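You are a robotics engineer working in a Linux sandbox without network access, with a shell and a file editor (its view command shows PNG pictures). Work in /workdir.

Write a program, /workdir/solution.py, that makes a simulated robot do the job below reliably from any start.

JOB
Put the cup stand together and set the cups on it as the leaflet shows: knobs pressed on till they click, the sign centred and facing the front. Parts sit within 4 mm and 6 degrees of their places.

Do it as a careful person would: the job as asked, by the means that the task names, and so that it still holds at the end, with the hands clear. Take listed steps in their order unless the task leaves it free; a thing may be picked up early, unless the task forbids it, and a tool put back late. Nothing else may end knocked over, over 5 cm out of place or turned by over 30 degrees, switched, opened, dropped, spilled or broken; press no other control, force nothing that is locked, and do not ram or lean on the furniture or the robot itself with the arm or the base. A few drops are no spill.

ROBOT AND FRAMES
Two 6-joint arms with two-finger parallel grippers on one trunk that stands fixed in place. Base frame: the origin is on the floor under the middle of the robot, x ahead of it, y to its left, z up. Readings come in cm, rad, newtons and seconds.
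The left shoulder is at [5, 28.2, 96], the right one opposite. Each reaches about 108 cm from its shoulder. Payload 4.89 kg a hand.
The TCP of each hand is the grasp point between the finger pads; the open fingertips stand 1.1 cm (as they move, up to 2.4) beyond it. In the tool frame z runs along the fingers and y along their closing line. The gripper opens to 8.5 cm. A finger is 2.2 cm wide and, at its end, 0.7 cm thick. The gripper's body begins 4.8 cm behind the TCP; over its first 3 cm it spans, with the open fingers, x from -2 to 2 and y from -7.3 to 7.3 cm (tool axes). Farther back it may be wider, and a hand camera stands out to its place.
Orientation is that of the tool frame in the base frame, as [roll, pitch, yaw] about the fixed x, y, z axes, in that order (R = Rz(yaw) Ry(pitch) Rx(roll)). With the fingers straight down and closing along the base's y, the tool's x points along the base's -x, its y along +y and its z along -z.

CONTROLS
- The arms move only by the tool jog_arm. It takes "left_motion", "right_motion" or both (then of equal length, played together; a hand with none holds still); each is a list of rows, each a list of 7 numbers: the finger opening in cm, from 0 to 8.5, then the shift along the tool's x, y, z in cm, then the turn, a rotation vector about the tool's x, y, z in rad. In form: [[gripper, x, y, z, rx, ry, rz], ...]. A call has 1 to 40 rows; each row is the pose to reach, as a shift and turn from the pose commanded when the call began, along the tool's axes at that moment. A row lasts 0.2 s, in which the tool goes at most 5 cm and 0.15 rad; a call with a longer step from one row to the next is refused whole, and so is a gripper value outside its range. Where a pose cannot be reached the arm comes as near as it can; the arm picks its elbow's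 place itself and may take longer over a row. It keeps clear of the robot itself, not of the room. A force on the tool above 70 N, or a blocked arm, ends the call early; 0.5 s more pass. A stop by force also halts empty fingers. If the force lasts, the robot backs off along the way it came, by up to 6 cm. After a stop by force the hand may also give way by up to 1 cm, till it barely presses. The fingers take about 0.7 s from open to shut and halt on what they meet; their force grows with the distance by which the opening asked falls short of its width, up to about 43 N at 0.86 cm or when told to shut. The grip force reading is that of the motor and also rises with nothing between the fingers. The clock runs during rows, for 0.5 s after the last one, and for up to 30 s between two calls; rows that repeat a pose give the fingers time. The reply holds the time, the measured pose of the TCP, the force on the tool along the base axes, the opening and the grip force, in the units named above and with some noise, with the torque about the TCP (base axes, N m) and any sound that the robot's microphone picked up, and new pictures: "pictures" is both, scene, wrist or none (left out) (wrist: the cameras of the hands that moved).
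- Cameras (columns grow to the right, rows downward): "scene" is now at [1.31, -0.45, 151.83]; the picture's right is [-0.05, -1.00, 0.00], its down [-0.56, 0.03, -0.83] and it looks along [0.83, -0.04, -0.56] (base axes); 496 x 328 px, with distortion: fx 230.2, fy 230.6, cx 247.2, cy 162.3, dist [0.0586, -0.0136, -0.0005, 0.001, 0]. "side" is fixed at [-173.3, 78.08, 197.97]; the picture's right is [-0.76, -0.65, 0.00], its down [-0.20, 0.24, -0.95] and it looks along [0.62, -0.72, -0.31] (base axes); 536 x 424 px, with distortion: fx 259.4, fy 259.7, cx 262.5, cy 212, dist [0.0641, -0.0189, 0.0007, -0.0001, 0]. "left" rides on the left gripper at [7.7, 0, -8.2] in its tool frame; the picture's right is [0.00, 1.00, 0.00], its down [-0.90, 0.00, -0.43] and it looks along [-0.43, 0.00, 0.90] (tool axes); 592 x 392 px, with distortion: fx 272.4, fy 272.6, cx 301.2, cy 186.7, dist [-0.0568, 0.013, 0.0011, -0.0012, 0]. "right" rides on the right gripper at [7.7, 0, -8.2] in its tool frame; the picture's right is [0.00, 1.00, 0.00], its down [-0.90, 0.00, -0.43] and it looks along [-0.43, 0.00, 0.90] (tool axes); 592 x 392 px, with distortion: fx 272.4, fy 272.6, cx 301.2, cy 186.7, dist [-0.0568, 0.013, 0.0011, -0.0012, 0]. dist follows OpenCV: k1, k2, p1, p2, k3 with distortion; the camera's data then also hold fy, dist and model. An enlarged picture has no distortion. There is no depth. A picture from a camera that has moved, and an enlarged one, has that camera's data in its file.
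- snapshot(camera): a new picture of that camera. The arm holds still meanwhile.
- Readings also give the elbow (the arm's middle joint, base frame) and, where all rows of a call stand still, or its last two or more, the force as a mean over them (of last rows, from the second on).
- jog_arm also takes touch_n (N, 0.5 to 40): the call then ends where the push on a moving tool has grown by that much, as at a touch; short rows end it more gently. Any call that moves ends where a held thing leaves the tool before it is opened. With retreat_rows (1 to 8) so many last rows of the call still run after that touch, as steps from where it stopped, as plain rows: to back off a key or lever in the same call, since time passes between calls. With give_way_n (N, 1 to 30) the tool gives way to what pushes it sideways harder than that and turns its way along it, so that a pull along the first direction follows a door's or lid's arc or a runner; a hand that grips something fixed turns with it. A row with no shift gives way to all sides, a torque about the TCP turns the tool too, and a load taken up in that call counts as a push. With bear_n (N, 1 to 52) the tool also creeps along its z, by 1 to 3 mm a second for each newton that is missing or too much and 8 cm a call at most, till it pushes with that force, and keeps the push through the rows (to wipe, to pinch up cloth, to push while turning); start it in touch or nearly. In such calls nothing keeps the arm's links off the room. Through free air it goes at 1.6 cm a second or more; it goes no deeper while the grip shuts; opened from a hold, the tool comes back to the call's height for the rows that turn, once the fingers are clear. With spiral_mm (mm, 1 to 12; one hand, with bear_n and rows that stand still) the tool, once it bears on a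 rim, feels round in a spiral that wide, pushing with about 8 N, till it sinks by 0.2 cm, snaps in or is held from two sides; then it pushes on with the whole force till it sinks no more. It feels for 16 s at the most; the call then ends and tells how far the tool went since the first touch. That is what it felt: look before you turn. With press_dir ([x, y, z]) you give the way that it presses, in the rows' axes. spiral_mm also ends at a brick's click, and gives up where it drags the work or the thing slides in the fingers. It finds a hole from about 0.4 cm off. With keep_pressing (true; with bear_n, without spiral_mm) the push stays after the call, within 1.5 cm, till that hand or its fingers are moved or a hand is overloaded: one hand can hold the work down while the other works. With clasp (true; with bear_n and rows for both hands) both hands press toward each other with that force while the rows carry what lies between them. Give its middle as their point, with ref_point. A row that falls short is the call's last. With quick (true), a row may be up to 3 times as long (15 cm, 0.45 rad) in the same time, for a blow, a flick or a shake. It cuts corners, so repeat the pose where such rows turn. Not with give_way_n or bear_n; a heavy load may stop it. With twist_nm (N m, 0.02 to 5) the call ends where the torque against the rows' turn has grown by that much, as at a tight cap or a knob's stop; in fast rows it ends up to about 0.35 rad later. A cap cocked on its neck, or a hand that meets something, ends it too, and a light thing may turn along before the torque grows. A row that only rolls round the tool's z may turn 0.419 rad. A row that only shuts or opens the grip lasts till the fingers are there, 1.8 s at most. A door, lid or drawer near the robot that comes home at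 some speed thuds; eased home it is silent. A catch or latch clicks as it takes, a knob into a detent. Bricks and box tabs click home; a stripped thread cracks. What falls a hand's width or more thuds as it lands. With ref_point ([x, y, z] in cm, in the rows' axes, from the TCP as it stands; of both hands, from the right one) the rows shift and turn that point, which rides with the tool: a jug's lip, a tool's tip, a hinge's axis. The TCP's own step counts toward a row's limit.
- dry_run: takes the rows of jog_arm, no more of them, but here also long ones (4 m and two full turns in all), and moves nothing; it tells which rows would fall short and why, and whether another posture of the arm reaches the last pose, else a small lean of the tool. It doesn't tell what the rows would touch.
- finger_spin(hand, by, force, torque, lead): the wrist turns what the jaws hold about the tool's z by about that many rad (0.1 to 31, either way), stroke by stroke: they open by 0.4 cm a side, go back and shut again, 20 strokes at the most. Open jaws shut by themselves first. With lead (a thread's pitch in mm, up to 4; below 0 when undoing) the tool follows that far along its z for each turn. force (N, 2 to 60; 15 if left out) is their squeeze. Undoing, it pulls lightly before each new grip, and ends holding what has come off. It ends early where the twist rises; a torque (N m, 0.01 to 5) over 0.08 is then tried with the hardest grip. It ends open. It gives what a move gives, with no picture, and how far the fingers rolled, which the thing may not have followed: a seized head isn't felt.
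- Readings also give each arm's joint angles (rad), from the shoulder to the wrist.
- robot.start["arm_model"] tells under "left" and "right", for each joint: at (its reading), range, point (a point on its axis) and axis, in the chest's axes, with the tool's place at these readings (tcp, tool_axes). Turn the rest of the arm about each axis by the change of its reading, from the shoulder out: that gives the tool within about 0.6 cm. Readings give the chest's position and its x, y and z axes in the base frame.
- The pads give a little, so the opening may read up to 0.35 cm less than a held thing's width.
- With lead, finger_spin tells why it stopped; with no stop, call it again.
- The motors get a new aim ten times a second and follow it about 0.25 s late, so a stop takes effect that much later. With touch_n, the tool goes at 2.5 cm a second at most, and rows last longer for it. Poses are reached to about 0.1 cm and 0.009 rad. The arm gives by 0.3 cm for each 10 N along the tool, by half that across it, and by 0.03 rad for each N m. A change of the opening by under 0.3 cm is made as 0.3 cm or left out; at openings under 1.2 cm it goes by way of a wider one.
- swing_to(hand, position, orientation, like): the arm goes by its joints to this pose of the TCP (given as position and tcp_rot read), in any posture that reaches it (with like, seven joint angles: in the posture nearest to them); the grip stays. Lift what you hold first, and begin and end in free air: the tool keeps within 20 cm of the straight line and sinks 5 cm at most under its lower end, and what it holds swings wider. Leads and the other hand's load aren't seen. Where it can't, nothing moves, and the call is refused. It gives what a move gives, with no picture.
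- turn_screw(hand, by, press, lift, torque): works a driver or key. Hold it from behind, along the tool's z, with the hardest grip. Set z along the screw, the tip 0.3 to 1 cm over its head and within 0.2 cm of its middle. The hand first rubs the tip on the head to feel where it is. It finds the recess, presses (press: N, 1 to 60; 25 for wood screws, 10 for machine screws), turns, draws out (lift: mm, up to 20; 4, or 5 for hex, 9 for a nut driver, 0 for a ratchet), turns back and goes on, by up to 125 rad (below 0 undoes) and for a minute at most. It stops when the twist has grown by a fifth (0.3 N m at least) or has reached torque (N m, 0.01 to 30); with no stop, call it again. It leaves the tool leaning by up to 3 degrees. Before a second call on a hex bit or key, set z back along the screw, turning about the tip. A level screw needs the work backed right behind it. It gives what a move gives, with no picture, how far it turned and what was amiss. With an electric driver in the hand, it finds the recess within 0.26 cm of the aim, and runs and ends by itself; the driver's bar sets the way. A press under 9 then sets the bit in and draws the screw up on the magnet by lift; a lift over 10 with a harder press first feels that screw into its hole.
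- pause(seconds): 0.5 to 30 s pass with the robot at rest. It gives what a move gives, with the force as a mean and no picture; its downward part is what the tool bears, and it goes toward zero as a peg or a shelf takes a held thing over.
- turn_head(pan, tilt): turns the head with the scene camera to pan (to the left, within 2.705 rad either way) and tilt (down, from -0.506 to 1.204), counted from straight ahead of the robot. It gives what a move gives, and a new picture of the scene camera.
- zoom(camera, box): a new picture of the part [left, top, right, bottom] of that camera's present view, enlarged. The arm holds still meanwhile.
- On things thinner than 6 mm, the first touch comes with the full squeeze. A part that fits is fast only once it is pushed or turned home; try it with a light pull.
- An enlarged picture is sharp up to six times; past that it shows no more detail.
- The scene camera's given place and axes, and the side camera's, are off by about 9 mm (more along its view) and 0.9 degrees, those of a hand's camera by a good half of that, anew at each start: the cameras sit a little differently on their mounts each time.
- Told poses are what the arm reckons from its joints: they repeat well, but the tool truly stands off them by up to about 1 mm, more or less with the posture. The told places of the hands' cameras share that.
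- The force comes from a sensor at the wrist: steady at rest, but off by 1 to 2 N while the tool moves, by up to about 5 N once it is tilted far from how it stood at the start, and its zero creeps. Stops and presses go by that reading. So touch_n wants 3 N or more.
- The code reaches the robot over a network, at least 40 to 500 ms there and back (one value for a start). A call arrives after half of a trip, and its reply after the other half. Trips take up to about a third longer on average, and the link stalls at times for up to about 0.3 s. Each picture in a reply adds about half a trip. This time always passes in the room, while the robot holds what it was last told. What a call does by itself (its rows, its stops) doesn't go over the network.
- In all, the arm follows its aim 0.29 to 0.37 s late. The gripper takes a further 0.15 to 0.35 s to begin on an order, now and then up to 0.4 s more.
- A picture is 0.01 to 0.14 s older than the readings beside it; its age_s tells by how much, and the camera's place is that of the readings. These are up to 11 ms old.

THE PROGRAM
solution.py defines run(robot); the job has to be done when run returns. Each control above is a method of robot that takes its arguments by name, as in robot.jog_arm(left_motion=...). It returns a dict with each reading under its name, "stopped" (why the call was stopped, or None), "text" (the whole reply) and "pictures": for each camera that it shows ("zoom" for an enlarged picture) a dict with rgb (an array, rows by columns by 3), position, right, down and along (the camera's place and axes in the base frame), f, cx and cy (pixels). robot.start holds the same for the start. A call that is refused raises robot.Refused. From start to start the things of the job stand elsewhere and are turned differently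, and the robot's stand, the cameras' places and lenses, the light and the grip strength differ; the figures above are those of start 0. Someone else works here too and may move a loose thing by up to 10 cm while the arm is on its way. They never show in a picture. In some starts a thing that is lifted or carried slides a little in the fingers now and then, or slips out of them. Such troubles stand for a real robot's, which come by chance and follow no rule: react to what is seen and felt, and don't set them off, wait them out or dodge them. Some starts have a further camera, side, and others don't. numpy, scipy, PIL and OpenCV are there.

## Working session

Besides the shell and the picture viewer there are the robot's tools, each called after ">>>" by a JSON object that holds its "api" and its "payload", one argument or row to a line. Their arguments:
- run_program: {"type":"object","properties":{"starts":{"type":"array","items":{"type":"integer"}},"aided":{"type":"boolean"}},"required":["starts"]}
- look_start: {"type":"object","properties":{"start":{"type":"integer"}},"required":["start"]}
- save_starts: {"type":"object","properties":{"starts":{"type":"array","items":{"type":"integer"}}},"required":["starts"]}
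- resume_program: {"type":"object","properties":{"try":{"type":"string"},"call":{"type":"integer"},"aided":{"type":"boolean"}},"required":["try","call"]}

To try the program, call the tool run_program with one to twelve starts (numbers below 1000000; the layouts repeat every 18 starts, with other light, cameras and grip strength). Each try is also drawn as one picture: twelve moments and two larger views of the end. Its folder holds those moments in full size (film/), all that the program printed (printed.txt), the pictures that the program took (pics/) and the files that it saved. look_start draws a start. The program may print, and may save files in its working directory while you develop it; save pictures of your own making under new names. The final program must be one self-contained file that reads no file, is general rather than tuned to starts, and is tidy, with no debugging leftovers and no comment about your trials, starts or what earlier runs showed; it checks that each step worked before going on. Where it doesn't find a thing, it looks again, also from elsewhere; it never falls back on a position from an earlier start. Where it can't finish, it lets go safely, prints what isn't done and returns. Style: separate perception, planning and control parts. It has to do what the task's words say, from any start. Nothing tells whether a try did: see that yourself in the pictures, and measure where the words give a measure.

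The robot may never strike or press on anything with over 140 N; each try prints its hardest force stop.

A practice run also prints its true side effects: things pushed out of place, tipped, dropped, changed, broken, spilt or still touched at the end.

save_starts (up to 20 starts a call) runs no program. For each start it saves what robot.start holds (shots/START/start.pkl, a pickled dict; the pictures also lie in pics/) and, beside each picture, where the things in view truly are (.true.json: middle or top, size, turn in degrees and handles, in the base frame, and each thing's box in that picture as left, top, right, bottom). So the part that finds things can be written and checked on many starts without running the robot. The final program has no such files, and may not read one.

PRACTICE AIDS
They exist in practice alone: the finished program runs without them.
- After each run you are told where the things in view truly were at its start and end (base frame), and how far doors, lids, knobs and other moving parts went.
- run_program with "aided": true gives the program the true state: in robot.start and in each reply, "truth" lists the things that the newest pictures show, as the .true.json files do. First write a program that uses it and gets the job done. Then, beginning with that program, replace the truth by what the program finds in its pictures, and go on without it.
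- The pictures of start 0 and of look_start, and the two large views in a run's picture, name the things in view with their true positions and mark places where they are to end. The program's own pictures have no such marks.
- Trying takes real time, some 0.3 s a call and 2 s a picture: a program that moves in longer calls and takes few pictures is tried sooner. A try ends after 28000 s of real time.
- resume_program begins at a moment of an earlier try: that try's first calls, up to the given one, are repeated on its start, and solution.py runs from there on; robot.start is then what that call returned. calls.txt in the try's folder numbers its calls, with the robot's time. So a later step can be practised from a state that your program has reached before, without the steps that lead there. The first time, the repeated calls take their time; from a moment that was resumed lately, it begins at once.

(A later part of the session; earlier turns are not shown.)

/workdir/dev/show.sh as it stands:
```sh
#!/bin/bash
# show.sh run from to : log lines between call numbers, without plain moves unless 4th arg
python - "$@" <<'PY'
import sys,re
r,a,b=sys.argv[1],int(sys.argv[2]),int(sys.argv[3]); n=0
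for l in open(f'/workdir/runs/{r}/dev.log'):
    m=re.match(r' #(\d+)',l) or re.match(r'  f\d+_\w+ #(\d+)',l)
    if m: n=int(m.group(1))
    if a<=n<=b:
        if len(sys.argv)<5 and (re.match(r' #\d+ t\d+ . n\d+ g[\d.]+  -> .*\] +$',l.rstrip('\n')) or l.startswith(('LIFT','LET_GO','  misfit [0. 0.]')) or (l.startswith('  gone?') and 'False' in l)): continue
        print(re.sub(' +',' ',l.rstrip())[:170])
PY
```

View /tmp/v.png

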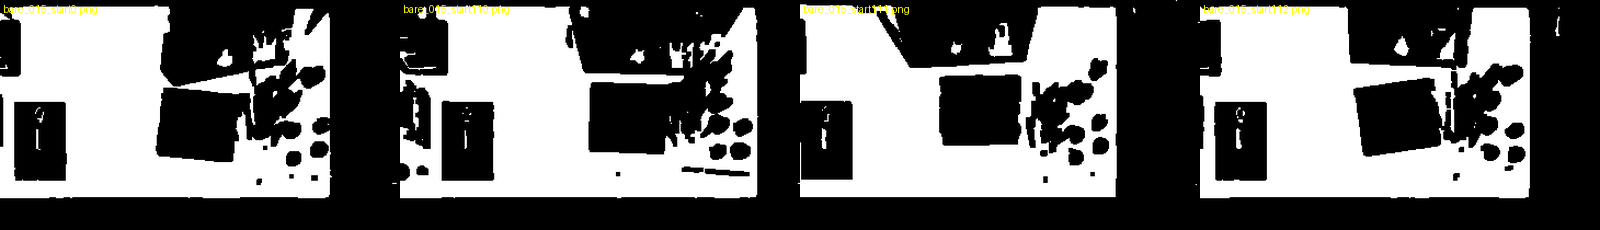

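>>> {"api": "run_program", "payload": {
  "starts": [113,114,115,116,117,118,119,120,121,122,123,124]
}}

```text
start 113: the program ran to its end; ended at 879 s after 340 calls; force stops 0; side effects: none; picture: runs/016_start113/film.png
truly, at the start (base frame, cm): cup stand base middle [94.4, -12.6, 74.0], turned -91.0 degrees; stepped side middle [91.8, -32.1, 80.6], turned -93.0 degrees; sign post middle [78.8, -31.5, 83.0], turned -93.0 degrees; stepped side middle [91.6, -37.7, 80.6], turned -93.0 degrees; sign post middle [78.6, -37.1, 83.0], turned -93.0 degrees; stand shelf middle [82.0, 6.9, 73.6], turned -180.0 degrees; green sipping cup middle [81.0, -46.2, 74.6], turned 179.0 degrees; green sipping cup middle [87.5, -55.1, 74.6], turned 174.0 degrees; stand shelf middle [82.7, 15.5, 73.6], turned -4.0 degrees; white sipping cup middle [87.9, -46.7, 74.6], turned -172.0 degrees; white sipping cup middle [98.5, -54.4, 74.6], turned -54.0 degrees; stand shelf middle [85.9, 27.6, 73.6], turned 13.0 degrees; red sipping cup middle [96.3, -47.0, 74.6], turned -179.0 degrees; red sipping cup middle [78.9, -53.5, 74.6], turned -170.0 degrees; cup sign middle [69.8, -44.7, 76.3], turned -95.0 degrees; black knob middle [72.6, 0.9, 74.0], turned -83.0 degrees
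truly, at the end (base frame, cm): cup stand base middle [78.7, -12.5, 74.0], turned -90.0 degrees; stepped side middle [78.0, -9.1, 81.1], turned -91.0 degrees; sign post middle [78.8, -31.5, 83.0], turned -93.0 degrees; stepped side middle [74.2, -2.5, 80.8], turned -90.0 degrees; sign post middle [78.6, -37.1, 83.0], turned -93.0 degrees; stand shelf middle [82.0, 6.9, 73.6], turned -180.0 degrees; green sipping cup middle [81.0, -46.2, 74.6], turned 179.0 degrees; green sipping cup middle [87.5, -55.1, 74.6], turned 174.0 degrees; stand shelf middle [82.7, 15.5, 73.6], turned -4.0 degrees; white sipping cup middle [87.9, -46.7, 74.6], turned -172.0 degrees; white sipping cup middle [98.5, -54.4, 74.6], turned -54.0 degrees; stand shelf middle [85.9, 27.6, 73.6], turned 13.0 degrees; red sipping cup middle [96.3, -47.0, 74.6], turned -179.0 degrees; red sipping cup middle [78.9, -53.5, 74.6], turned -170.0 degrees; cup sign middle [69.8, -44.7, 76.3], turned -95.0 degrees; black knob middle [69.8, 30.0, 74.0], turned -8.0 degrees
Stopped, because the side is not seen to sit well.
Not done: a side is not in its place.
Not done: a side is not in its place.
Not done: a shelf is not in its place.
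Not done: a shelf is not in its place.
Not done: a shelf is not in its place.
Not done: a knob is not in its place.
Not done: a knob is not in its place.
Not done: a knob is not in its place.
Not done: a knob is not in its place.
Not done: a knob is not in its place.
Not done: a knob is not in its place.
Not done: a post is not in its place.
Not done: a post is not in its place.
Not done: a sign is not in its place.
Not done: a red cup is not in its place.
Not done: a red cup is not in its place.
Not done: a white cup is not in its place.
Not done: a white cup is not in its place.
Not done: a green cup is not in its place.
Not done: a green cup is not in its place.
calls 340 real 848 setbacks ['#130 stopped in row 15 (right hand): the held thing left the tool; the commanded pose is now the mea', '#185 the side is not seen to sit well', '#236 the side is not seen to sit well', '#288 the side is not seen to sit well', '#339 the side is not seen to sit well']

start 114: the program ran to its end; ended at 973 s after 472 calls; force stops 0; side effects: none; picture: runs/016_start114/film.png
truly, at the start (base frame, cm): cup stand base middle [87.4, -3.2, 74.0], turned -98.0 degrees; stepped side middle [87.3, -22.4, 80.6], turned -90.0 degrees; sign post middle [74.3, -22.4, 83.0], turned -90.0 degrees; stepped side middle [87.3, -28.0, 80.6], turned -90.0 degrees; sign post middle [74.3, -28.0, 83.0], turned -90.0 degrees; stand shelf middle [80.4, 17.6, 73.6], turned -3.0 degrees; green sipping cup middle [75.3, -36.1, 74.6], turned 171.0 degrees; green sipping cup middle [83.4, -44.1, 74.6], turned 173.0 degrees; stand shelf middle [80.7, 29.2, 73.6], turned 0.0 degrees; white sipping cup middle [82.6, -36.0, 74.6], turned -173.0 degrees; white sipping cup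 middle [102.3, -41.2, 74.6], turned 35.0 degrees; stand shelf middle [75.8, 39.3, 73.6], turned -6.0 degrees; red sipping cup middle [93.1, -35.6, 74.6], turned -178.0 degrees; red sipping cup middle [74.8, -46.6, 74.6], turned 177.0 degrees; cup sign middle [67.0, -33.9, 76.3], turned -93.0 degrees; black knob middle [70.3, 9.2, 74.0], turned -54.0 degrees
truly, at the end (base frame, cm): cup stand base middle [73.8, -3.3, 74.0], turned -91.0 degrees; stepped side middle [72.5, 6.7, 80.3], turned -91.0 degrees; sign post middle [83.4, -13.4, 82.9], turned -91.0 degrees; stepped side middle [72.2, -13.3, 80.3], turned -91.0 degrees; sign post middle [83.6, 6.6, 82.9], turned -91.0 degrees; stand shelf middle [78.4, -3.3, 84.8], turned -91.0 degrees; green sipping cup middle [66.3, -7.2, 79.6], turned 172.0 degrees; green sipping cup middle [66.4, 0.9, 79.6], turned -174.0 degrees; stand shelf middle [66.4, -3.2, 77.8], turned -91.0 degrees; white sipping cup middle [72.5, 0.7, 83.1], turned -144.0 degrees; white sipping cup middle [72.4, -7.3, 83.1], turned 80.0 degrees; stand shelf middle [72.4, -3.3, 81.3], turned -91.0 degrees; red sipping cup middle [78.3, -7.4, 86.6], turned -180.0 degrees; red sipping cup middle [78.5, 0.7, 86.6], turned -170.0 degrees; cup sign middle [83.5, -3.5, 92.9], turned -91.0 degrees; black knob middle [72.5, 6.7, 82.9], turned -106.0 degrees
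calls 472 real 1134 setbacks []

start 115: the program ran to its end; ended at 1008 s after 478 calls; force stops 0; side effects: none; picture: runs/016_start115/film.png
truly, at the start (base frame, cm): cup stand base middle [88.0, -6.5, 74.0], turned -91.0 degrees; stepped side middle [96.3, -27.2, 80.6], turned -96.0 degrees; sign post middle [83.4, -25.9, 83.0], turned -96.0 degrees; stepped side middle [95.8, -32.8, 80.6], turned -96.0 degrees; sign post middle [82.8, -31.5, 83.0], turned -96.0 degrees; stand shelf middle [84.8, 12.0, 73.6], turned 0.0 degrees; green sipping cup middle [81.2, -41.1, 74.6], turned -179.0 degrees; green sipping cup middle [87.9, -48.8, 74.6], turned 158.0 degrees; stand shelf middle [86.5, 21.5, 73.6], turned -176.0 degrees; white sipping cup middle [88.3, -40.5, 74.6], turned 180.0 degrees; white sipping cup middle [103.2, -48.8, 74.6], turned 17.0 degrees; stand shelf middle [79.4, 32.4, 73.6], turned 6.0 degrees; red sipping cup middle [103.1, -40.7, 74.6], turned 169.0 degrees; red sipping cup middle [79.9, -48.5, 74.6], turned 178.0 degrees; cup sign middle [72.0, -36.0, 76.3], turned -91.0 degrees; black knob middle [68.5, 7.2, 74.0], turned -109.0 degrees
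truly, at the end (base frame, cm): cup stand base middle [78.5, -8.2, 74.0], turned -90.0 degrees; stepped side middle [77.1, 1.7, 80.3], turned -90.0 degrees; sign post middle [88.2, -18.3, 82.9], turned -90.0 degrees; stepped side middle [76.9, -18.3, 80.3], turned -90.0 degrees; sign post middle [88.3, 1.7, 82.9], turned -90.0 degrees; stand shelf middle [77.1, -8.3, 81.3], turned -91.0 degrees; green sipping cup middle [70.9, -12.2, 79.6], turned -165.0 degrees; green sipping cup middle [71.0, -4.3, 79.6], turned 173.0 degrees; stand shelf middle [83.0, -8.3, 84.8], turned 89.0 degrees; white sipping cup middle [77.2, -4.3, 83.1], turned -137.0 degrees; white sipping cup middle [77.0, -12.3, 83.3], turned 24.0 degrees; stand shelf middle [71.0, -8.2, 77.8], turned -91.0 degrees; red sipping cup middle [83.0, -12.4, 86.6], turned -178.0 degrees; red sipping cup middle [83.1, -4.4, 86.6], turned 148.0 degrees; cup sign middle [88.2, -8.3, 92.9], turned -90.0 degrees; black knob middle [76.9, -18.3, 82.9], turned -153.0 degrees
calls 478 real 1187 setbacks []

start 116: the program ran to its end; ended at 739 s after 304 calls; force stops 3, the hardest at 140 N; side effects: none; picture: runs/016_start116/film.png
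truly, at the start (base frame, cm): cup stand base middle [86.9, -1.3, 74.0], turned -88.0 degrees; stepped side middle [86.5, -20.7, 80.6], turned -89.0 degrees; sign post middle [73.5, -20.9, 83.0], turned -89.0 degrees; stepped side middle [86.6, -26.3, 80.6], turned -89.0 degrees; sign post middle [73.6, -26.5, 83.0], turned -89.0 degrees; stand shelf middle [79.8, 17.5, 73.6], turned 1.0 degrees; green sipping cup middle [75.5, -34.6, 74.6], turned 161.0 degrees; green sipping cup middle [82.4, -44.0, 74.6], turned -161.0 degrees; stand shelf middle [79.8, 25.7, 73.6], turned 0.0 degrees; white sipping cup middle [84.7, -36.9, 74.6], turned -180.0 degrees; white sipping cup middle [98.3, -44.7, 74.6], turned 126.0 degrees; stand shelf middle [78.0, 36.0, 73.6], turned -180.0 degrees; red sipping cup middle [95.8, -36.4, 74.6], turned -176.0 degrees; red sipping cup middle [74.8, -45.7, 74.6], turned 174.0 degrees; cup sign middle [65.4, -33.0, 76.3], turned -82.0 degrees; black knob middle [71.1, 6.7, 74.0], turned -119.0 degrees
truly, at the end (base frame, cm): cup stand base middle [73.1, -2.8, 74.0], turned -90.0 degrees; stepped side middle [70.3, 7.2, 80.7], turned -90.0 degrees; sign post middle [73.5, -21.0, 83.0], turned -89.0 degrees; stepped side middle [86.6, -26.4, 80.6], turned -90.0 degrees; sign post middle [73.6, -26.6, 83.0], turned -89.0 degrees; stand shelf middle [79.8, 17.5, 73.6], turned 1.0 degrees; green sipping cup middle [75.5, -34.6, 74.6], turned 161.0 degrees; green sipping cup middle [82.4, -44.0, 74.6], turned -161.0 degrees; stand shelf middle [79.8, 25.7, 73.6], turned 0.0 degrees; white sipping cup middle [84.7, -36.9, 74.6], turned -180.0 degrees; white sipping cup middle [98.3, -44.7, 74.6], turned 126.0 degrees; stand shelf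 middle [78.0, 36.0, 73.6], turned -180.0 degrees; red sipping cup middle [95.8, -36.4, 74.6], turned -176.0 degrees; red sipping cup middle [74.8, -45.7, 74.6], turned 174.0 degrees; cup sign middle [65.4, -33.0, 76.3], turned -82.0 degrees; black knob middle [65.3, 42.5, 74.0], turned -45.0 degrees
Stopped, because stopped in row 26 (right hand): the force on the tool passed its limit at 140 N (the readings are from after the stop); the commanded pose is now the measured one.
Not done: a side is not in its place.
Not done: a side is not in its place.
Not done: a shelf is not in its place.
Not done: a shelf is not in its place.
Not done: a shelf is not in its place.
Not done: a knob is not in its place.
Not done: a knob is not in its place.
Not done: a knob is not in its place.
Not done: a knob is not in its place.
Not done: a knob is not in its place.
Not done: a knob is not in its place.
Not done: a post is not in its place.
Not done: a post is not in its place.
Not done: a sign is not in its place.
Not done: a red cup is not in its place.
Not done: a red cup is not in its place.
Not done: a white cup is not in its place.
Not done: a white cup is not in its place.
Not done: a green cup is not in its place.
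Not done: a green cup is not in its place.
calls 304 real 810 setbacks ['#145 the side is not seen to sit well', '#169 the side is not where it was', '#205 stopped in row 26 (right hand): the force on the tool passed its limit at 83 N (the readings ar', '#250 stopped in row 26 (right hand): the force on the tool passed its limit at 120 N (the readings a', '#295 stopped in row 26 (right hand): the force on the tool passed its limit at 140 N (the readings a']

start 117: the program ran to its end; ended at 535 s after 238 calls; force stops 0; side effects: none; picture: runs/016_start117/film.png
truly, at the start (base frame, cm): cup stand base middle [87.9, -2.0, 74.0], turned -5.0 degrees; stepped side middle [86.8, -23.0, 80.6], turned -92.0 degrees; sign post middle [73.8, -22.6, 83.0], turned -92.0 degrees; stepped side middle [86.6, -28.6, 80.6], turned -92.0 degrees; sign post middle [73.6, -28.2, 83.0], turned -92.0 degrees; stand shelf middle [86.3, 17.8, 73.6], turned 180.0 degrees; green sipping cup middle [70.8, -36.8, 74.6], turned -178.0 degrees; green sipping cup middle [83.1, -42.4, 74.6], turned -168.0 degrees; stand shelf middle [80.5, 26.0, 73.6], turned 4.0 degrees; white sipping cup middle [83.3, -35.5, 74.6], turned 180.0 degrees; white sipping cup middle [100.1, -44.8, 74.6], turned -160.0 degrees; stand shelf middle [76.8, 38.6, 73.6], turned 9.0 degrees; red sipping cup middle [93.9, -37.6, 74.6], turned 178.0 degrees; red sipping cup middle [72.5, -46.6, 74.6], turned 179.0 degrees; cup sign middle [63.8, -33.6, 76.3], turned -93.0 degrees; black knob middle [63.6, 14.7, 74.0], turned -47.0 degrees
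truly, at the end (base frame, cm): cup stand base middle [75.2, -4.9, 74.0], turned 1.0 degrees; stepped side middle [65.2, -6.9, 80.7], turned 2.0 degrees; sign post middle [73.8, -22.6, 83.0], turned -92.0 degrees; stepped side middle [86.6, -28.6, 80.6], turned -92.0 degrees; sign post middle [73.6, -28.2, 83.0], turned -92.0 degrees; stand shelf middle [86.3, 17.8, 73.6], turned 180.0 degrees; green sipping cup middle [70.8, -36.8, 74.6], turned -178.0 degrees; green sipping cup middle [83.1, -42.4, 74.6], turned -168.0 degrees; stand shelf middle [80.5, 26.0, 73.6], turned 4.0 degrees; white sipping cup middle [83.3, -35.5, 74.6], turned 180.0 degrees; white sipping cup middle [100.1, -44.8, 74.6], turned -160.0 degrees; stand shelf middle [76.8, 38.6, 73.6], turned 9.0 degrees; red sipping cup middle [93.9, -37.6, 74.6], turned 178.0 degrees; red sipping cup middle [72.5, -46.6, 74.6], turned 179.0 degrees; cup sign middle [63.8, -33.6, 76.3], turned -93.0 degrees; black knob middle [63.6, 14.7, 74.0], turned -47.0 degrees
Stopped, because the side is not seen to sit well.
Not done: a side is not in its place.
Not done: a side is not in its place.
Not done: a shelf is not in its place.
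Not done: a shelf is not in its place.
Not done: a shelf is not in its place.
Not done: a knob is not in its place.
Not done: a knob is not in its place.
Not done: a knob is not in its place.
Not done: a knob is not in its place.
Not done: a knob is not in its place.
Not done: a knob is not in its place.
Not done: a post is not in its place.
Not done: a post is not in its place.
Not done: a sign is not in its place.
Not done: a red cup is not in its place.
Not done: a red cup is not in its place.
Not done: a white cup is not in its place.
Not done: a white cup is not in its place.
Not done: a green cup is not in its place.
Not done: a green cup is not in its place.
calls 238 real 615 setbacks ['#61 the knob is not where it was', '#141 the side is not seen to sit well', '#173 the side is not seen to sit well', '#205 the side is not seen to sit well', '#237 the side is not seen to sit well']

start 118: the program ran to its end; ended at 1048 s after 503 calls; force stops 0; side effects: none; picture: runs/016_start118/film.png
truly, at the start (base frame, cm): cup stand base middle [90.5, -7.7, 74.0], turned -98.0 degrees; stepped side middle [92.3, -27.4, 80.6], turned -90.0 degrees; sign post middle [79.3, -27.4, 83.0], turned -90.0 degrees; stepped side middle [92.3, -33.0, 80.6], turned -90.0 degrees; sign post middle [79.3, -33.0, 83.0], turned -90.0 degrees; stand shelf middle [84.4, 12.5, 73.6], turned 3.0 degrees; green sipping cup middle [77.6, -39.9, 74.6], turned -171.0 degrees; green sipping cup middle [89.0, -50.6, 74.6], turned 158.0 degrees; stand shelf middle [85.2, 23.2, 73.6], turned -1.0 degrees; white sipping cup middle [87.9, -41.5, 74.6], turned -171.0 degrees; white sipping cup middle [106.4, -44.0, 74.6], turned 172.0 degrees; stand shelf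 middle [80.9, 31.5, 73.6], turned 5.0 degrees; red sipping cup middle [97.3, -42.1, 74.6], turned 160.0 degrees; red sipping cup middle [81.6, -51.0, 74.6], turned -176.0 degrees; cup sign middle [69.5, -37.2, 76.3], turned -85.0 degrees; black knob middle [68.7, -5.4, 74.0], turned -121.0 degrees
truly, at the end (base frame, cm): cup stand base middle [78.9, -7.5, 74.0], turned -91.0 degrees; stepped side middle [77.5, 2.5, 80.3], turned -91.0 degrees; sign post middle [88.7, 2.3, 82.9], turned -91.0 degrees; stepped side middle [77.2, -17.5, 80.3], turned -91.0 degrees; sign post middle [88.4, -17.7, 82.9], turned -91.0 degrees; stand shelf middle [83.4, -7.7, 84.8], turned -91.0 degrees; green sipping cup middle [71.3, -11.5, 79.6], turned -112.0 degrees; green sipping cup middle [71.4, -3.5, 79.6], turned 170.0 degrees; stand shelf middle [77.4, -7.6, 81.3], turned -91.0 degrees; white sipping cup middle [77.5, -3.5, 83.1], turned -157.0 degrees; white sipping cup middle [77.2, -11.5, 83.1], turned 168.0 degrees; stand shelf middle [71.3, -7.4, 77.8], turned -91.0 degrees; red sipping cup middle [83.3, -11.7, 86.6], turned 175.0 degrees; red sipping cup middle [83.4, -3.7, 86.6], turned -157.0 degrees; cup sign middle [88.6, -7.5, 92.9], turned -91.0 degrees; black knob middle [83.2, -17.6, 86.4], turned -116.0 degrees
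calls 503 real 1200 setbacks ['#30 the base was not found', '#202 the shelf is not where it was']

start 119: the program ran to its end; ended at 971 s after 478 calls; force stops 0; side effects: none; picture: runs/016_start119/film.png
truly, at the start (base frame, cm): cup stand base middle [83.4, -1.7, 74.0], turned -94.0 degrees; stepped side middle [85.8, -21.4, 80.6], turned -89.0 degrees; sign post middle [72.8, -21.6, 83.0], turned -89.0 degrees; stepped side middle [85.9, -27.0, 80.6], turned -89.0 degrees; sign post middle [72.9, -27.2, 83.0], turned -89.0 degrees; stand shelf middle [79.3, 18.1, 73.6], turned -1.0 degrees; green sipping cup middle [73.6, -34.4, 74.6], turned -169.0 degrees; green sipping cup middle [83.6, -43.5, 74.6], turned -74.0 degrees; stand shelf middle [77.5, 26.1, 73.6], turned 3.0 degrees; white sipping cup middle [81.1, -35.0, 74.6], turned -172.0 degrees; white sipping cup middle [101.3, -32.9, 74.6], turned -157.0 degrees; stand shelf middle [87.0, 38.8, 73.6], turned -8.0 degrees; red sipping cup middle [92.8, -35.8, 74.6], turned 151.0 degrees; red sipping cup middle [73.6, -44.4, 74.6], turned 50.0 degrees; cup sign middle [65.0, -35.2, 76.3], turned -95.0 degrees; black knob middle [64.2, 11.0, 74.0], turned -95.0 degrees
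truly, at the end (base frame, cm): cup stand base middle [77.9, -1.7, 74.0], turned -93.0 degrees; stepped side middle [77.1, 8.4, 80.3], turned -93.0 degrees; sign post middle [88.2, 7.7, 82.9], turned -93.0 degrees; stepped side middle [75.8, -11.6, 80.3], turned -93.0 degrees; sign post middle [87.0, -12.2, 82.9], turned -93.0 degrees; stand shelf middle [70.5, -1.3, 77.8], turned -94.0 degrees; green sipping cup middle [70.1, -5.3, 79.6], turned -113.0 degrees; green sipping cup middle [70.7, 2.7, 79.6], turned -60.0 degrees; stand shelf middle [82.5, -1.9, 84.8], turned -94.0 degrees; white sipping cup middle [76.5, 2.4, 83.3], turned -171.0 degrees; white sipping cup middle [76.1, -5.6, 83.1], turned -145.0 degrees; stand shelf middle [76.4, -1.6, 81.3], turned -94.0 degrees; red sipping cup middle [82.7, 2.0, 86.6], turned 151.0 degrees; red sipping cup middle [82.2, -6.0, 86.6], turned 58.0 degrees; cup sign middle [87.6, -2.1, 92.9], turned -94.0 degrees; black knob middle [83.1, 8.1, 86.4], turned -75.0 degrees
calls 478 real 1110 setbacks ['#128 the stand is not where it was', '#152 the fingers met something beside the shelf']

start 120: the program ran to its end; ended at 608 s after 252 calls; force stops 0; side effects: none; picture: runs/016_start120/film.png
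truly, at the start (base frame, cm): cup stand base middle [86.0, -12.7, 74.0], turned -84.0 degrees; stepped side middle [87.3, -32.4, 80.6], turned -90.0 degrees; sign post middle [74.3, -32.4, 83.0], turned -90.0 degrees; stepped side middle [87.3, -38.0, 80.6], turned -90.0 degrees; sign post middle [74.3, -38.0, 83.0], turned -90.0 degrees; stand shelf middle [79.8, 7.0, 73.6], turned 0.0 degrees; green sipping cup middle [74.3, -44.9, 74.6], turned 174.0 degrees; green sipping cup middle [84.6, -55.8, 74.6], turned -172.0 degrees; stand shelf middle [78.3, 15.9, 73.6], turned -2.0 degrees; white sipping cup middle [83.1, -47.9, 74.6], turned -179.0 degrees; white sipping cup middle [96.6, -55.5, 74.6], turned -154.0 degrees; stand shelf middle [82.2, 28.4, 73.6], turned 1.0 degrees; red sipping cup middle [97.6, -45.8, 74.6], turned -175.0 degrees; red sipping cup middle [75.8, -54.0, 74.6], turned -180.0 degrees; cup sign middle [66.3, -42.9, 76.3], turned -97.0 degrees; black knob middle [66.9, -0.9, 74.0], turned 31.0 degrees
truly, at the end (base frame, cm): cup stand base middle [81.1, -12.5, 74.0], turned -90.0 degrees; stepped side middle [79.7, -11.0, 75.8], turned -97.0 degrees; sign post middle [74.3, -32.4, 83.0], turned -90.0 degrees; stepped side middle [79.6, -2.5, 80.3], turned -91.0 degrees; sign post middle [74.3, -38.0, 83.0], turned -90.0 degrees; stand shelf middle [79.8, 7.0, 73.6], turned 0.0 degrees; green sipping cup middle [74.3, -44.9, 74.6], turned 174.0 degrees; green sipping cup middle [84.6, -55.8, 74.6], turned -172.0 degrees; stand shelf middle [78.3, 15.9, 73.6], turned -2.0 degrees; white sipping cup middle [83.1, -47.9, 74.6], turned -179.0 degrees; white sipping cup middle [96.6, -55.5, 74.6], turned -154.0 degrees; stand shelf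 middle [82.2, 28.4, 73.6], turned 1.0 degrees; red sipping cup middle [97.6, -45.8, 74.6], turned -175.0 degrees; red sipping cup middle [75.8, -54.0, 74.6], turned -180.0 degrees; cup sign middle [66.3, -42.9, 76.3], turned -97.0 degrees; black knob middle [66.9, -0.9, 74.0], turned 31.0 degrees
Stopped, because no side was found.
Not done: a side is not in its place.
Not done: a shelf is not in its place.
Not done: a shelf is not in its place.
Not done: a shelf is not in its place.
Not done: a knob is not in its place.
Not done: a knob is not in its place.
Not done: a knob is not in its place.
Not done: a knob is not in its place.
Not done: a knob is not in its place.
Not done: a knob is not in its place.
Not done: a post is not in its place.
Not done: a post is not in its place.
Not done: a sign is not in its place.
Not done: a red cup is not in its place.
Not done: a red cup is not in its place.
Not done: a white cup is not in its place.
Not done: a white cup is not in its place.
Not done: a green cup is not in its place.
Not done: a green cup is not in its place.
calls 252 real 640 setbacks ['#76 stopped in row 13 (right hand): the held thing left the tool; the commanded pose is now the meas', '#131 no side was found', '#161 no side was found', '#191 no side was found', '#221 no side was found', '#251 no side was found']

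start 121: the program ran to its end; ended at 1011 s after 466 calls; force stops 0; side effects: none; picture: runs/016_start121/film.png
truly, at the start (base frame, cm): cup stand base middle [89.9, -0.2, 74.0], turned -4.0 degrees; stepped side middle [92.3, -22.1, 80.6], turned -89.0 degrees; sign post middle [79.3, -22.2, 83.0], turned -89.0 degrees; stepped side middle [92.4, -27.7, 80.6], turned -89.0 degrees; sign post middle [79.4, -27.8, 83.0], turned -89.0 degrees; stand shelf middle [86.4, 20.8, 73.6], turned -1.0 degrees; green sipping cup middle [80.3, -35.8, 74.6], turned -156.0 degrees; green sipping cup middle [89.0, -43.4, 74.6], turned -111.0 degrees; stand shelf middle [80.7, 28.7, 73.6], turned 0.0 degrees; white sipping cup middle [89.6, -36.1, 74.6], turned -177.0 degrees; white sipping cup middle [108.7, -38.6, 74.6], turned 157.0 degrees; stand shelf middle [81.2, 39.9, 73.6], turned -4.0 degrees; red sipping cup middle [97.0, -36.3, 74.6], turned -157.0 degrees; red sipping cup middle [78.6, -46.2, 74.6], turned 172.0 degrees; cup sign middle [70.9, -35.7, 76.3], turned -93.0 degrees; black knob middle [72.5, 15.0, 74.0], turned -77.0 degrees
truly, at the end (base frame, cm): cup stand base middle [80.0, -1.8, 74.0], turned -5.0 degrees; stepped side middle [89.8, -4.2, 80.3], turned -5.0 degrees; sign post middle [90.8, 7.0, 82.9], turned 176.0 degrees; stepped side middle [69.9, -2.5, 80.3], turned -5.0 degrees; sign post middle [70.8, 8.7, 82.9], turned -4.0 degrees; stand shelf middle [80.3, 2.7, 84.8], turned -5.0 degrees; green sipping cup middle [75.5, -8.9, 79.6], turned -69.0 degrees; green sipping cup middle [83.4, -9.6, 79.6], turned -12.0 degrees; stand shelf middle [79.8, -3.4, 81.3], turned -5.0 degrees; white sipping cup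 middle [75.9, -3.1, 83.1], turned -44.0 degrees; white sipping cup middle [83.8, -3.8, 83.1], turned -133.0 degrees; stand shelf middle [79.4, -9.3, 77.8], turned -5.0 degrees; red sipping cup middle [84.3, 2.3, 86.6], turned -103.0 degrees; red sipping cup middle [76.3, 3.0, 86.6], turned -85.0 degrees; cup sign middle [80.8, 7.9, 92.9], turned -5.0 degrees; black knob middle [70.4, 3.5, 86.4], turned -72.0 degrees
calls 466 real 1099 setbacks ['#331 the sign is not seen to sit well']

start 122: the program ran to its end; ended at 955 s after 475 calls; force stops 0; side effects: none; picture: runs/016_start122/film.png
truly, at the start (base frame, cm): cup stand base middle [94.7, 2.1, 74.0], turned -86.0 degrees; stepped side middle [93.8, -17.2, 80.6], turned -93.0 degrees; sign post middle [80.8, -16.6, 83.0], turned -93.0 degrees; stepped side middle [93.5, -22.8, 80.6], turned -93.0 degrees; sign post middle [80.5, -22.2, 83.0], turned -93.0 degrees; stand shelf middle [83.1, 21.9, 73.6], turned -3.0 degrees; green sipping cup middle [77.1, -29.8, 74.6], turned 177.0 degrees; green sipping cup middle [86.5, -39.2, 74.6], turned 163.0 degrees; stand shelf middle [85.2, 31.6, 73.6], turned 1.0 degrees; white sipping cup middle [88.6, -31.4, 74.6], turned 179.0 degrees; white sipping cup middle [97.1, -40.4, 74.6], turned -166.0 degrees; stand shelf middle [92.5, 42.3, 73.6], turned -13.0 degrees; red sipping cup middle [97.5, -30.6, 74.6], turned -171.0 degrees; red sipping cup middle [77.6, -39.5, 74.6], turned 161.0 degrees; cup sign middle [70.6, -30.9, 76.3], turned -88.0 degrees; black knob middle [79.1, 6.0, 74.0], turned -90.0 degrees
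truly, at the end (base frame, cm): cup stand base middle [79.4, 2.3, 74.0], turned -92.0 degrees; stepped side middle [78.2, 12.3, 80.3], turned -92.0 degrees; sign post middle [89.4, 11.9, 82.9], turned -92.0 degrees; stepped side middle [77.5, -7.7, 80.3], turned -92.0 degrees; sign post middle [88.7, -8.1, 82.9], turned -92.0 degrees; stand shelf middle [78.0, 2.3, 81.3], turned -92.0 degrees; green sipping cup middle [72.0, 6.6, 79.6], turned 178.0 degrees; green sipping cup middle [71.8, -1.3, 79.6], turned 178.0 degrees; stand shelf middle [83.9, 2.1, 84.8], turned -92.0 degrees; white sipping cup middle [78.1, 6.4, 83.1], turned 154.0 degrees; white sipping cup middle [77.9, -1.6, 83.1], turned -154.0 degrees; stand shelf middle [71.9, 2.6, 77.8], turned -92.0 degrees; red sipping cup middle [83.7, -2.0, 86.6], turned 141.0 degrees; red sipping cup middle [84.0, 6.1, 86.6], turned -156.0 degrees; cup sign middle [89.1, 1.7, 92.9], turned -92.0 degrees; black knob middle [71.5, -7.5, 79.4], turned -45.0 degrees
calls 475 real 1125 setbacks []

start 123: the program ran to its end; ended at 576 s after 245 calls; force stops 1, the hardest at 120 N; side effects: none; picture: runs/016_start123/film.png
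truly, at the start (base frame, cm): cup stand base middle [85.6, -8.8, 74.0], turned -91.0 degrees; stepped side middle [91.6, -27.0, 80.6], turned -88.0 degrees; sign post middle [78.6, -27.5, 83.0], turned -88.0 degrees; stepped side middle [91.8, -32.6, 80.6], turned -88.0 degrees; sign post middle [78.8, -33.1, 83.0], turned -88.0 degrees; stand shelf middle [77.8, 11.8, 73.6], turned 178.0 degrees; green sipping cup middle [75.4, -40.6, 74.6], turned -172.0 degrees; green sipping cup middle [84.5, -51.1, 74.6], turned 179.0 degrees; stand shelf middle [78.4, 21.0, 73.6], turned 1.0 degrees; white sipping cup middle [84.2, -41.8, 74.6], turned -162.0 degrees; white sipping cup middle [101.8, -40.8, 74.6], turned -178.0 degrees; stand shelf middle [95.2, 34.4, 73.6], turned 1.0 degrees; red sipping cup middle [93.7, -45.2, 74.6], turned 166.0 degrees; red sipping cup middle [75.4, -48.8, 74.6], turned -136.0 degrees; cup sign middle [65.6, -38.4, 76.3], turned -91.0 degrees; black knob middle [63.6, -0.8, 74.0], turned -54.0 degrees
truly, at the end (base frame, cm): cup stand base middle [73.3, -8.8, 74.0], turned -91.0 degrees; stepped side middle [71.9, 1.2, 80.3], turned -91.0 degrees; sign post middle [78.5, -27.5, 83.0], turned -88.0 degrees; stepped side middle [91.6, -32.7, 80.6], turned -88.0 degrees; sign post middle [78.7, -33.1, 83.0], turned -88.0 degrees; stand shelf middle [77.8, 11.8, 73.6], turned 178.0 degrees; green sipping cup middle [75.4, -40.6, 74.6], turned -172.0 degrees; green sipping cup middle [84.5, -51.1, 74.6], turned 179.0 degrees; stand shelf middle [78.4, 21.0, 73.6], turned 1.0 degrees; white sipping cup middle [84.2, -41.8, 74.6], turned -162.0 degrees; white sipping cup middle [101.8, -40.8, 74.6], turned -178.0 degrees; stand shelf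 middle [95.2, 34.4, 73.6], turned 1.0 degrees; red sipping cup middle [93.7, -45.2, 74.6], turned 166.0 degrees; red sipping cup middle [75.4, -48.8, 74.6], turned -136.0 degrees; cup sign middle [65.6, -38.4, 76.3], turned -91.0 degrees; black knob middle [65.3, 27.6, 74.0], turned -69.0 degrees
Stopped, because stopped in row 25 (right hand): the force on the tool passed its limit at 120 N (the readings are from after the stop); the commanded pose is now the measured one.
Not done: a side is not in its place.
Not done: a side is not in its place.
Not done: a shelf is not in its place.
Not done: a shelf is not in its place.
Not done: a shelf is not in its place.
Not done: a knob is not in its place.
Not done: a knob is not in its place.
Not done: a knob is not in its place.
Not done: a knob is not in its place.
Not done: a knob is not in its place.
Not done: a knob is not in its place.
Not done: a post is not in its place.
Not done: a post is not in its place.
Not done: a sign is not in its place.
Not done: a red cup is not in its place.
Not done: a red cup is not in its place.
Not done: a white cup is not in its place.
Not done: a white cup is not in its place.
Not done: a green cup is not in its place.
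Not done: a green cup is not in its place.
calls 245 real 645 setbacks ['#34 the knob is not where it was', '#161 the side is not seen to sit well', '#185 the side is not where it was', '#199 the side is not where it was', '#235 stopped in row 25 (right hand): the force on the tool passed its limit at 120 N (the readings a', '#241 the side cannot be set down']

start 124: the program ran to its end; ended at 1084 s after 533 calls; force stops 0; side effects: none; picture: runs/016_start124/film.png
truly, at the start (base frame, cm): cup stand base middle [93.2, -7.9, 74.0], turned -79.0 degrees; stepped side middle [92.3, -27.4, 80.6], turned -90.0 degrees; sign post middle [79.3, -27.4, 83.0], turned -90.0 degrees; stepped side middle [92.3, -33.0, 80.6], turned -90.0 degrees; sign post middle [79.3, -33.0, 83.0], turned -90.0 degrees; stand shelf middle [86.4, 12.8, 73.6], turned -2.0 degrees; green sipping cup middle [80.4, -40.5, 74.6], turned -152.0 degrees; green sipping cup middle [88.3, -49.6, 74.6], turned 168.0 degrees; stand shelf middle [86.6, 20.9, 73.6], turned 2.0 degrees; white sipping cup middle [88.1, -39.6, 74.6], turned -174.0 degrees; white sipping cup middle [108.9, -44.3, 74.6], turned -150.0 degrees; stand shelf middle [84.9, 31.4, 73.6], turned 12.0 degrees; red sipping cup middle [96.1, -43.4, 74.6], turned 174.0 degrees; red sipping cup middle [80.8, -49.1, 74.6], turned 171.0 degrees; cup sign middle [70.8, -40.2, 76.3], turned -99.0 degrees; black knob middle [67.7, 4.9, 74.0], turned -85.0 degrees
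truly, at the end (base frame, cm): cup stand base middle [78.9, -8.3, 74.0], turned -85.0 degrees; stepped side middle [76.6, 1.5, 80.3], turned -85.0 degrees; sign post middle [87.8, 2.4, 82.9], turned -86.0 degrees; stepped side middle [78.2, -18.4, 80.3], turned -85.0 degrees; sign post middle [89.4, -17.6, 82.9], turned -85.0 degrees; stand shelf middle [71.4, -8.9, 77.8], turned -86.0 degrees; green sipping cup middle [71.7, -12.9, 79.6], turned -103.0 degrees; green sipping cup middle [71.1, -4.9, 79.6], turned -171.0 degrees; stand shelf middle [83.4, -8.0, 84.8], turned -86.0 degrees; white sipping cup middle [77.0, -4.3, 83.1], turned 135.0 degrees; white sipping cup middle [77.7, -12.5, 83.1], turned -160.0 degrees; stand shelf middle [77.3, -8.4, 81.3], turned -86.0 degrees; red sipping cup middle [83.6, -12.0, 86.6], turned -151.0 degrees; red sipping cup middle [83.1, -4.0, 86.6], turned -174.0 degrees; cup sign middle [88.6, -7.7, 92.9], turned -85.0 degrees; black knob middle [78.2, -18.4, 82.9], turned -125.0 degrees
calls 533 real 1343 setbacks ['#122 the base is not where it was slid', '#457 the stand is not where it was']
```

```bash
cd /workdir; f(){ dev/show.sh $1 $2 $3 | grep -v "gone?\|^FILL\|^BRING" | sed "s/'touch_n'/tn/; s/stopped in row/row/; s/(right hand)//" | cut -c1-135; }; echo 116; f 016_start116 118 146; echo 117; f 016_start117 120 142; echo 123; f 016_start123 135 162
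```

```text
116
 #119 t264 l n6 g3.5 {tn: 5.0} -> [86.34 10.88 76.71] op 3.5 F [0.1, 0.1, 0.6]
 f020_base #124 sup 0.77/0.45 n 117 d [0.11 0.2 0. 0. 0. 5.55] OK
TAKE side right cost 2.8 grip [-0. 3.82 9.07] tilt 0.30
 f021_side #127 sup 0.85/0.69 n 82 d [ 0.02 0.09 0. 0. 0. -0.33] OK
 #129 t286 r n6 g3.3 {tn: 5.0} -> [ 90.33 -20.74 83.54] op 3.23 F [0.9, -1.0, 0.4]
LINE_UP side [-10. -1.5 1.2]
 f022_heldside #133 sup 0.83/0.64 n 53 d [-0.01 -0.06 0.03 -0.08 -0.07 -0.14] OK
 f023_base #133 sup 0.70/0.37 n 85 d [0.03 0.03 0. 0. 0. 0.03] OK
INSERT side [-10. -1.5 1.2]
 #135 t296 r n3 g0.0 {tn: 10.0} -> [75.15 7.39 84.47] op 1.6 F [0.7, -0.5, -0.5]
 #136 t299 r n11 g0.0 {tn: 5.0} -> [75.16 7.41 83.43] op 1.6 F [0.5, -0.2, 2.4] row 10 : TOUCH
 #137 t300 r n5 g0.0 {'bear_n': 12} -> [75.16 7.38 83.43] op 1.6 F [-2.2, -3.5, 11.8]
CHECK_SEAT side [-10. -1.5 1.2]
 f024_base #141 sup 0.62/0.26 n 182 d [-0.07 0.12 0. 0. 0. -0.26] BAD
 f025_base #143 sup 0.57/0.27 n 233 d [-0.06 0.1 0. 0. 0. -0.16] BAD
 f026_base #145 sup 0.60/0.29 n 357 d [-0.04 0.12 0. 0. 0. -0.23] BAD
SETBACK the side is not seen to sit well
LOOK_AGAIN
117
 f036_base #122 sup 0.98/0.97 n 91 d [ 0.25 0.08 0. 0. 0. -0.34] OK
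TAKE side right cost 3.2 grip [-0. 3.82 9.07] tilt 0.30
 f037_side #124 sup 0.91/0.73 n 79 d [-0.01 0.03 0. 0. 0. -0.18] OK
 #126 t278 r n6 g3.3 {tn: 5.0} -> [ 90.81 -23.2 83.74] op 3.24 F [0.0, -1.2, 1.3]
LINE_UP side [-10. -1.5 1.2]
 f038_heldside #130 sup 0.82/0.60 n 52 d [ 0.11 -0.05 0.08 -0.06 -0.18 -0.33] OK
 f039_base #130 sup 1.00/1.00 n 77 d [-0.02 -0.03 0. 0. 0. 0.18] OK
INSERT side [-10. -1.5 1.2]
 #132 t291 r n3 g0.0 {tn: 10.0} -> [65.08 -2.88 84.65] op 1.6 F [-0.8, -0.5, 0.0]
 #133 t294 r n10 g0.0 {tn: 5.0} -> [65.09 -2.84 83.6 ] op 1.6 F [-1.6, 0.0, 1.6] row 10 : TOUCH
CHECK_SEAT side [-10. -1.5 1.2]
 f040_base #137 sup 0.98/0.95 n 89 d [ 0.05 0.1 0. 0. 0. -0.18] OK
 f041_side #137 sup 0.90/0.85 n 99 d [ 0.02 -0.52 0.32 -2.5 -0.09 -0.09] OK
 f042_base #139 sup 0.95/0.93 n 250 d [-0. 0.01 0. 0. 0. 0.02] OK
 f043_side #139 sup 0.86/0.77 n 188 d [ 0.02 -0.5 0.39 -2.28 -0.37 -0.16] OK
 f044_base #141 sup 0.93/0.89 n 332 d [-0. -0. 0. 0. 0. 0.01] OK
 f045_side #141 sup 0.84/0.73 n 275 d [ 0. -0.51 0.41 -2.3 -0.4 -0.12] OK
SETBACK the side is not seen to sit well
LOOK_AGAIN
123
 f039_base #138 sup 0.97/0.97 n 131 d [-0.12 0.55 0. 0. 0. 0.92] OK
TAKE side right cost 2.8 grip [-0. 3.82 9.07] tilt 0.30
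 f040_side #141 sup 0.92/0.65 n 80 d [ 0.09 0.07 0. 0. 0. -0.5 ] OK
 #143 t321 r n6 g3.3 {tn: 5.0} -> [ 95.47 -27.06 83.63] op 3.2 F [-0.8, 0.6, -0.2]
LINE_UP side [-10. -1.5 1.2]
 f041_heldside #147 sup 0.84/0.54 n 54 d [ 0.04 -0.09 0.37 -0.15 1.45 -0.46] OK
 f042_base #147 sup 0.77/0.59 n 79 d [ 0.06 -0.03 0. 0. 0. -0. ] OK
 f043_heldside #149 sup 0.83/0.49 n 51 d [-0.02 -0.02 -0.02 -0.05 0.04 -0.01] OK
 f044_base #149 sup 0.77/0.57 n 83 d [ 0.01 0.02 0. 0. 0. -0.01] OK
INSERT side [-10. -1.5 1.2]
 #151 t334 r n3 g0.0 {tn: 10.0} -> [76.31 2.83 84.85] op 1.6 F [-1.1, 0.3, -1.8]
 #152 t336 r n11 g0.0 {tn: 5.0} -> [76.25 2.82 84.09] op 1.6 F [-1.4, -0.4, -0.2] row 9 : TOUCH
 #153 t338 r n5 g0.0 {'bear_n': 12} -> [76.25 2.74 83.48] op 1.6 F [-0.7, -0.9, 6.8]
CHECK_SEAT side [-10. -1.5 1.2]
 f045_base #157 sup 0.97/0.96 n 111 d [-0.01 0.08 0. 0. 0. -0.19] OK
 f046_side #157 sup 0.96/0.78 n 115 d [ 0.05 -0.43 0.31 -1.24 0.16 -0.32] OK
 f047_base #159 sup 0.98/0.96 n 161 d [ 0.01 0.01 0. 0. 0. -0.03] OK
 f048_side #159 sup 0.85/0.68 n 212 d [-0.01 -0.55 0.41 -2.44 0.54 -0.06] OK
 f049_base #161 sup 0.99/0.98 n 307 d [ 0.02 -0. 0. 0. 0. 0.04] OK
 f050_side #161 sup 0.83/0.70 n 309 d [ 0.02 -0.57 0.36 -2.29 0.08 -0.33] OK
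SETBACK the side is not seen to sit well
LOOK_AGAIN
```

```bash
cd /workdir; f(){ dev/show.sh $1 $2 $3 $4 | grep -v "gone?.*False\|^FILL\|^BRING\|_cup\|_knob\|_shelf\|holder" | sed "s/'touch_n'/tn/; s/stopped in row/row/; s/(right hand)//" | cut -c1-150; }; echo 123; f 016_start123 162 241; echo 113; f 016_start113 124 131 all;  echo 120; f 016_start120 70 77 all
```

```text
123
 f051_base #171 sup 0.96/0.94 n 740 d [-0.01 -0.06 0. 0. 0. 0.09] OK
 f052_rack #171 sup 0.88/0.88 n 826 d [ 0.02 -0.01 0. 0. 0. -0.08] OK
 f054_side #171 sup 0.85/0.82 n 302 d [-0.04 -0.08 -0. 0. -0. 0.24] OK
SEARCH
 face 0.389104425907135
 things 23 missing [] empty 20
PLACE_BASE
TAKE base right cost 0.1 grip [12.16 0. 3.85] tilt 0.00
 f070_base #175 sup 0.98/0.98 n 87 d [ 0.1 0.03 0. 0. 0. -0.15] OK
 #177 t399 r n6 g3.5 {tn: 5.0} -> [ 74.11 -19.62 76.88] op 3.59 F [-1.0, 0.4, -0.1]
 f071_base #182 sup 1.00/1.00 n 85 d [ 0.16 0.14 0. 0. 0. -0.66] OK
TAKE side left cost 0.4 grip [0. 4. 9.1] tilt 0.00
 f072_side #185 sup 0.39/0.25 n 105 d [-0.26 0.14 0. -0. -0. 0.46] BAD
SETBACK the side is not where it was
LOOK_AGAIN
 f073_base #194 sup 0.94/0.92 n 758 d [-0.06 0. 0. 0. 0. 0.1 ] OK
 f074_rack #194 sup 0.87/0.86 n 815 d [ 0.02 -0. 0. 0. 0. -0.05] OK
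 f076_side #194 sup 0.43/0.35 n 302 d [ 0.07 0.21 -0. -0. 0. -0.76] BAD
SEARCH
 face 0.360135018825531
 things 23 missing [] empty 20
PLACE_BASE
TAKE side left cost 0.4 grip [0. 4. 9.1] tilt 0.00
 f092_side #199 sup 0.44/0.27 n 105 d [-0.27 0.14 0. -0. -0. 0.52] BAD
SETBACK the side is not where it was
LOOK_AGAIN
 f093_base #208 sup 0.94/0.92 n 759 d [-0.02 0. 0. 0. 0. 0.02] OK
 f094_rack #208 sup 0.87/0.86 n 816 d [-0. 0.01 0. 0. 0. -0.01] OK
 f096_side #208 sup 0.45/0.36 n 304 d [-0. 0.27 0. -0. 0. -0.32] BAD
 gone? side [72.04 2.71 74.56] 0.39 304 True
SEARCH
 face 0.34715256094932556
 things 22 missing ['side'] empty 20
PLACE_BASE
TAKE side right cost 0.9 grip [-0. 3.91 9.09] tilt 0.15
 f112_side #230 sup 0.82/0.59 n 84 d [ 0.07 0.04 0. 0. 0. -0.45] OK
 #232 t542 r n7 g3.3 {tn: 5.0} -> [ 95.73 -32.66 83.53] op 3.24 F [-0.8, 0.9, -0.2]
 #235 t552 r n25 g0.0 -> [75.76 1.28 93.43] op 1.6 F [-2.3, 0.0, 4.1] row 25 : the force on the tool passed its limit at 120 N (the readings are fr
SETBACK row 25 : the force on the tool passed its limit at 120 N (the readings are from after the stop); the commanded pose is now the measured one
LAY_DOWN
 #236 t553 r n1 g0.0 -> [75.77 1.29 93.44] op 1.6 F [-2.4, 0.0, 3.6] {'stops so far': '1, the hardest at 120 N'}
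 #237 t554 r n3 g0.0 -> [75.77 1.27 96.25] op 1.6 F [-1.8, 0.7, -2.2] {'stops so far': '1, the hardest at 120 N'}
PUT_DOWN [ 91.8 -32.77 74.5 ]
 #238 t559 r n20 g0.0 -> [ 95.76 -32.66 86.03] op 1.6 F [-2.1, 1.4, -0.3] {'stops so far': '1, the hardest at 120 N'}
 f113_heldside #239 sup 0.68/0.37 n 54 d [ 0.25 -0.08 -0.31 -0.04 -13.56 -0.34] OK
 #240 t563 r n16 g0.0 -> [ 96. -32.57 85.75] op 1.6 F [-0.5, 1.0, -1.3] {'right hand out of reach, approached as far as the arm can': 'row 15 (row 15:
 #241 t565 r n15 g0.0 {tn: 5.0} -> [ 95.93 -32.64 84.68] op 1.6 F [-1.0, 0.2, -1.1] {'right hand out of reach, approached as far as the arm can': 'row
SETBACK the side cannot be set down
LAY_DOWN
113
 #124 t304 r n18 g3.3 -> [ 95.94 -32.24 88.11] op 3.24 F [0.3, 0.2, -0.4]
 f021_side #125 sup 0.91/0.74 n 80 d [ 0.03 -0.04 0. 0. 0. -0.04] OK
 #126 t306 r n2 g3.3 -> [ 95.68 -32.41 86.65] op 3.24 F [0.0, -0.3, -1.3]
 #127 t308 r n6 g3.3 {tn: 5.0} -> [ 95.72 -32.46 83.73] op 3.24 F [0.4, -0.7, -0.6]
 #128 t309 r n1 g0.0 -> [ 95.72 -32.44 83.72] op 1.6 F [0.4, 0.3, -0.7]
LIFT
 #129 t311 r n5 g0.0 -> [ 95.76 -32.45 86.25] op 1.6 F [0.3, -0.8, -2.2]
 #130 t315 r n15 g0.0 -> [78.84 -2.55 85.64] op 0.0 F [0.1, 0.1, -0.7] row 15 : the held thing left the tool
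SETBACK row 15 : the held thing left the tool; the commanded pose is now the measured one
 #131 t316 r n1 g0.0 -> [78.83 -2.55 85.67] op 0.0 F [-0.2, -0.2, -0.6]
120
 #70 t172 r n17 g3.3 -> [ 91.13 -32.44 88.26] op 3.25 F [-0.5, -0.3, 0.4]
 f009_side #71 sup 0.90/0.71 n 81 d [ 0.06 0.11 0. 0. 0. -0.15] OK
 #72 t173 r n2 g3.3 -> [ 91.24 -32.46 86.57] op 3.25 F [-0.6, -0.6, 1.4]
 #73 t175 r n6 g3.3 {tn: 5.0} -> [ 91.32 -32.47 83.68] op 3.25 F [-0.7, 0.1, 1.0]
 #74 t177 r n1 g0.0 -> [ 91.31 -32.46 83.68] op 1.6 F [-0.3, 0.3, 1.1]
LIFT
 #75 t179 r n5 g0.0 -> [ 91.32 -32.49 86.21] op 1.6 F [-1.0, -0.9, -1.4]
 #76 t182 r n13 g0.0 -> [83.67 -2.79 85.63] op 0.0 F [-0.9, 0.3, 0.9] row 13 : the held thing left the tool
SETBACK row 13 : the held thing left the tool; the commanded pose is now the measured one
 #77 t183 r n1 g0.0 -> [83.69 -2.81 85.58] op 0.0 F [-1.0, 0.1, 0.9]
```

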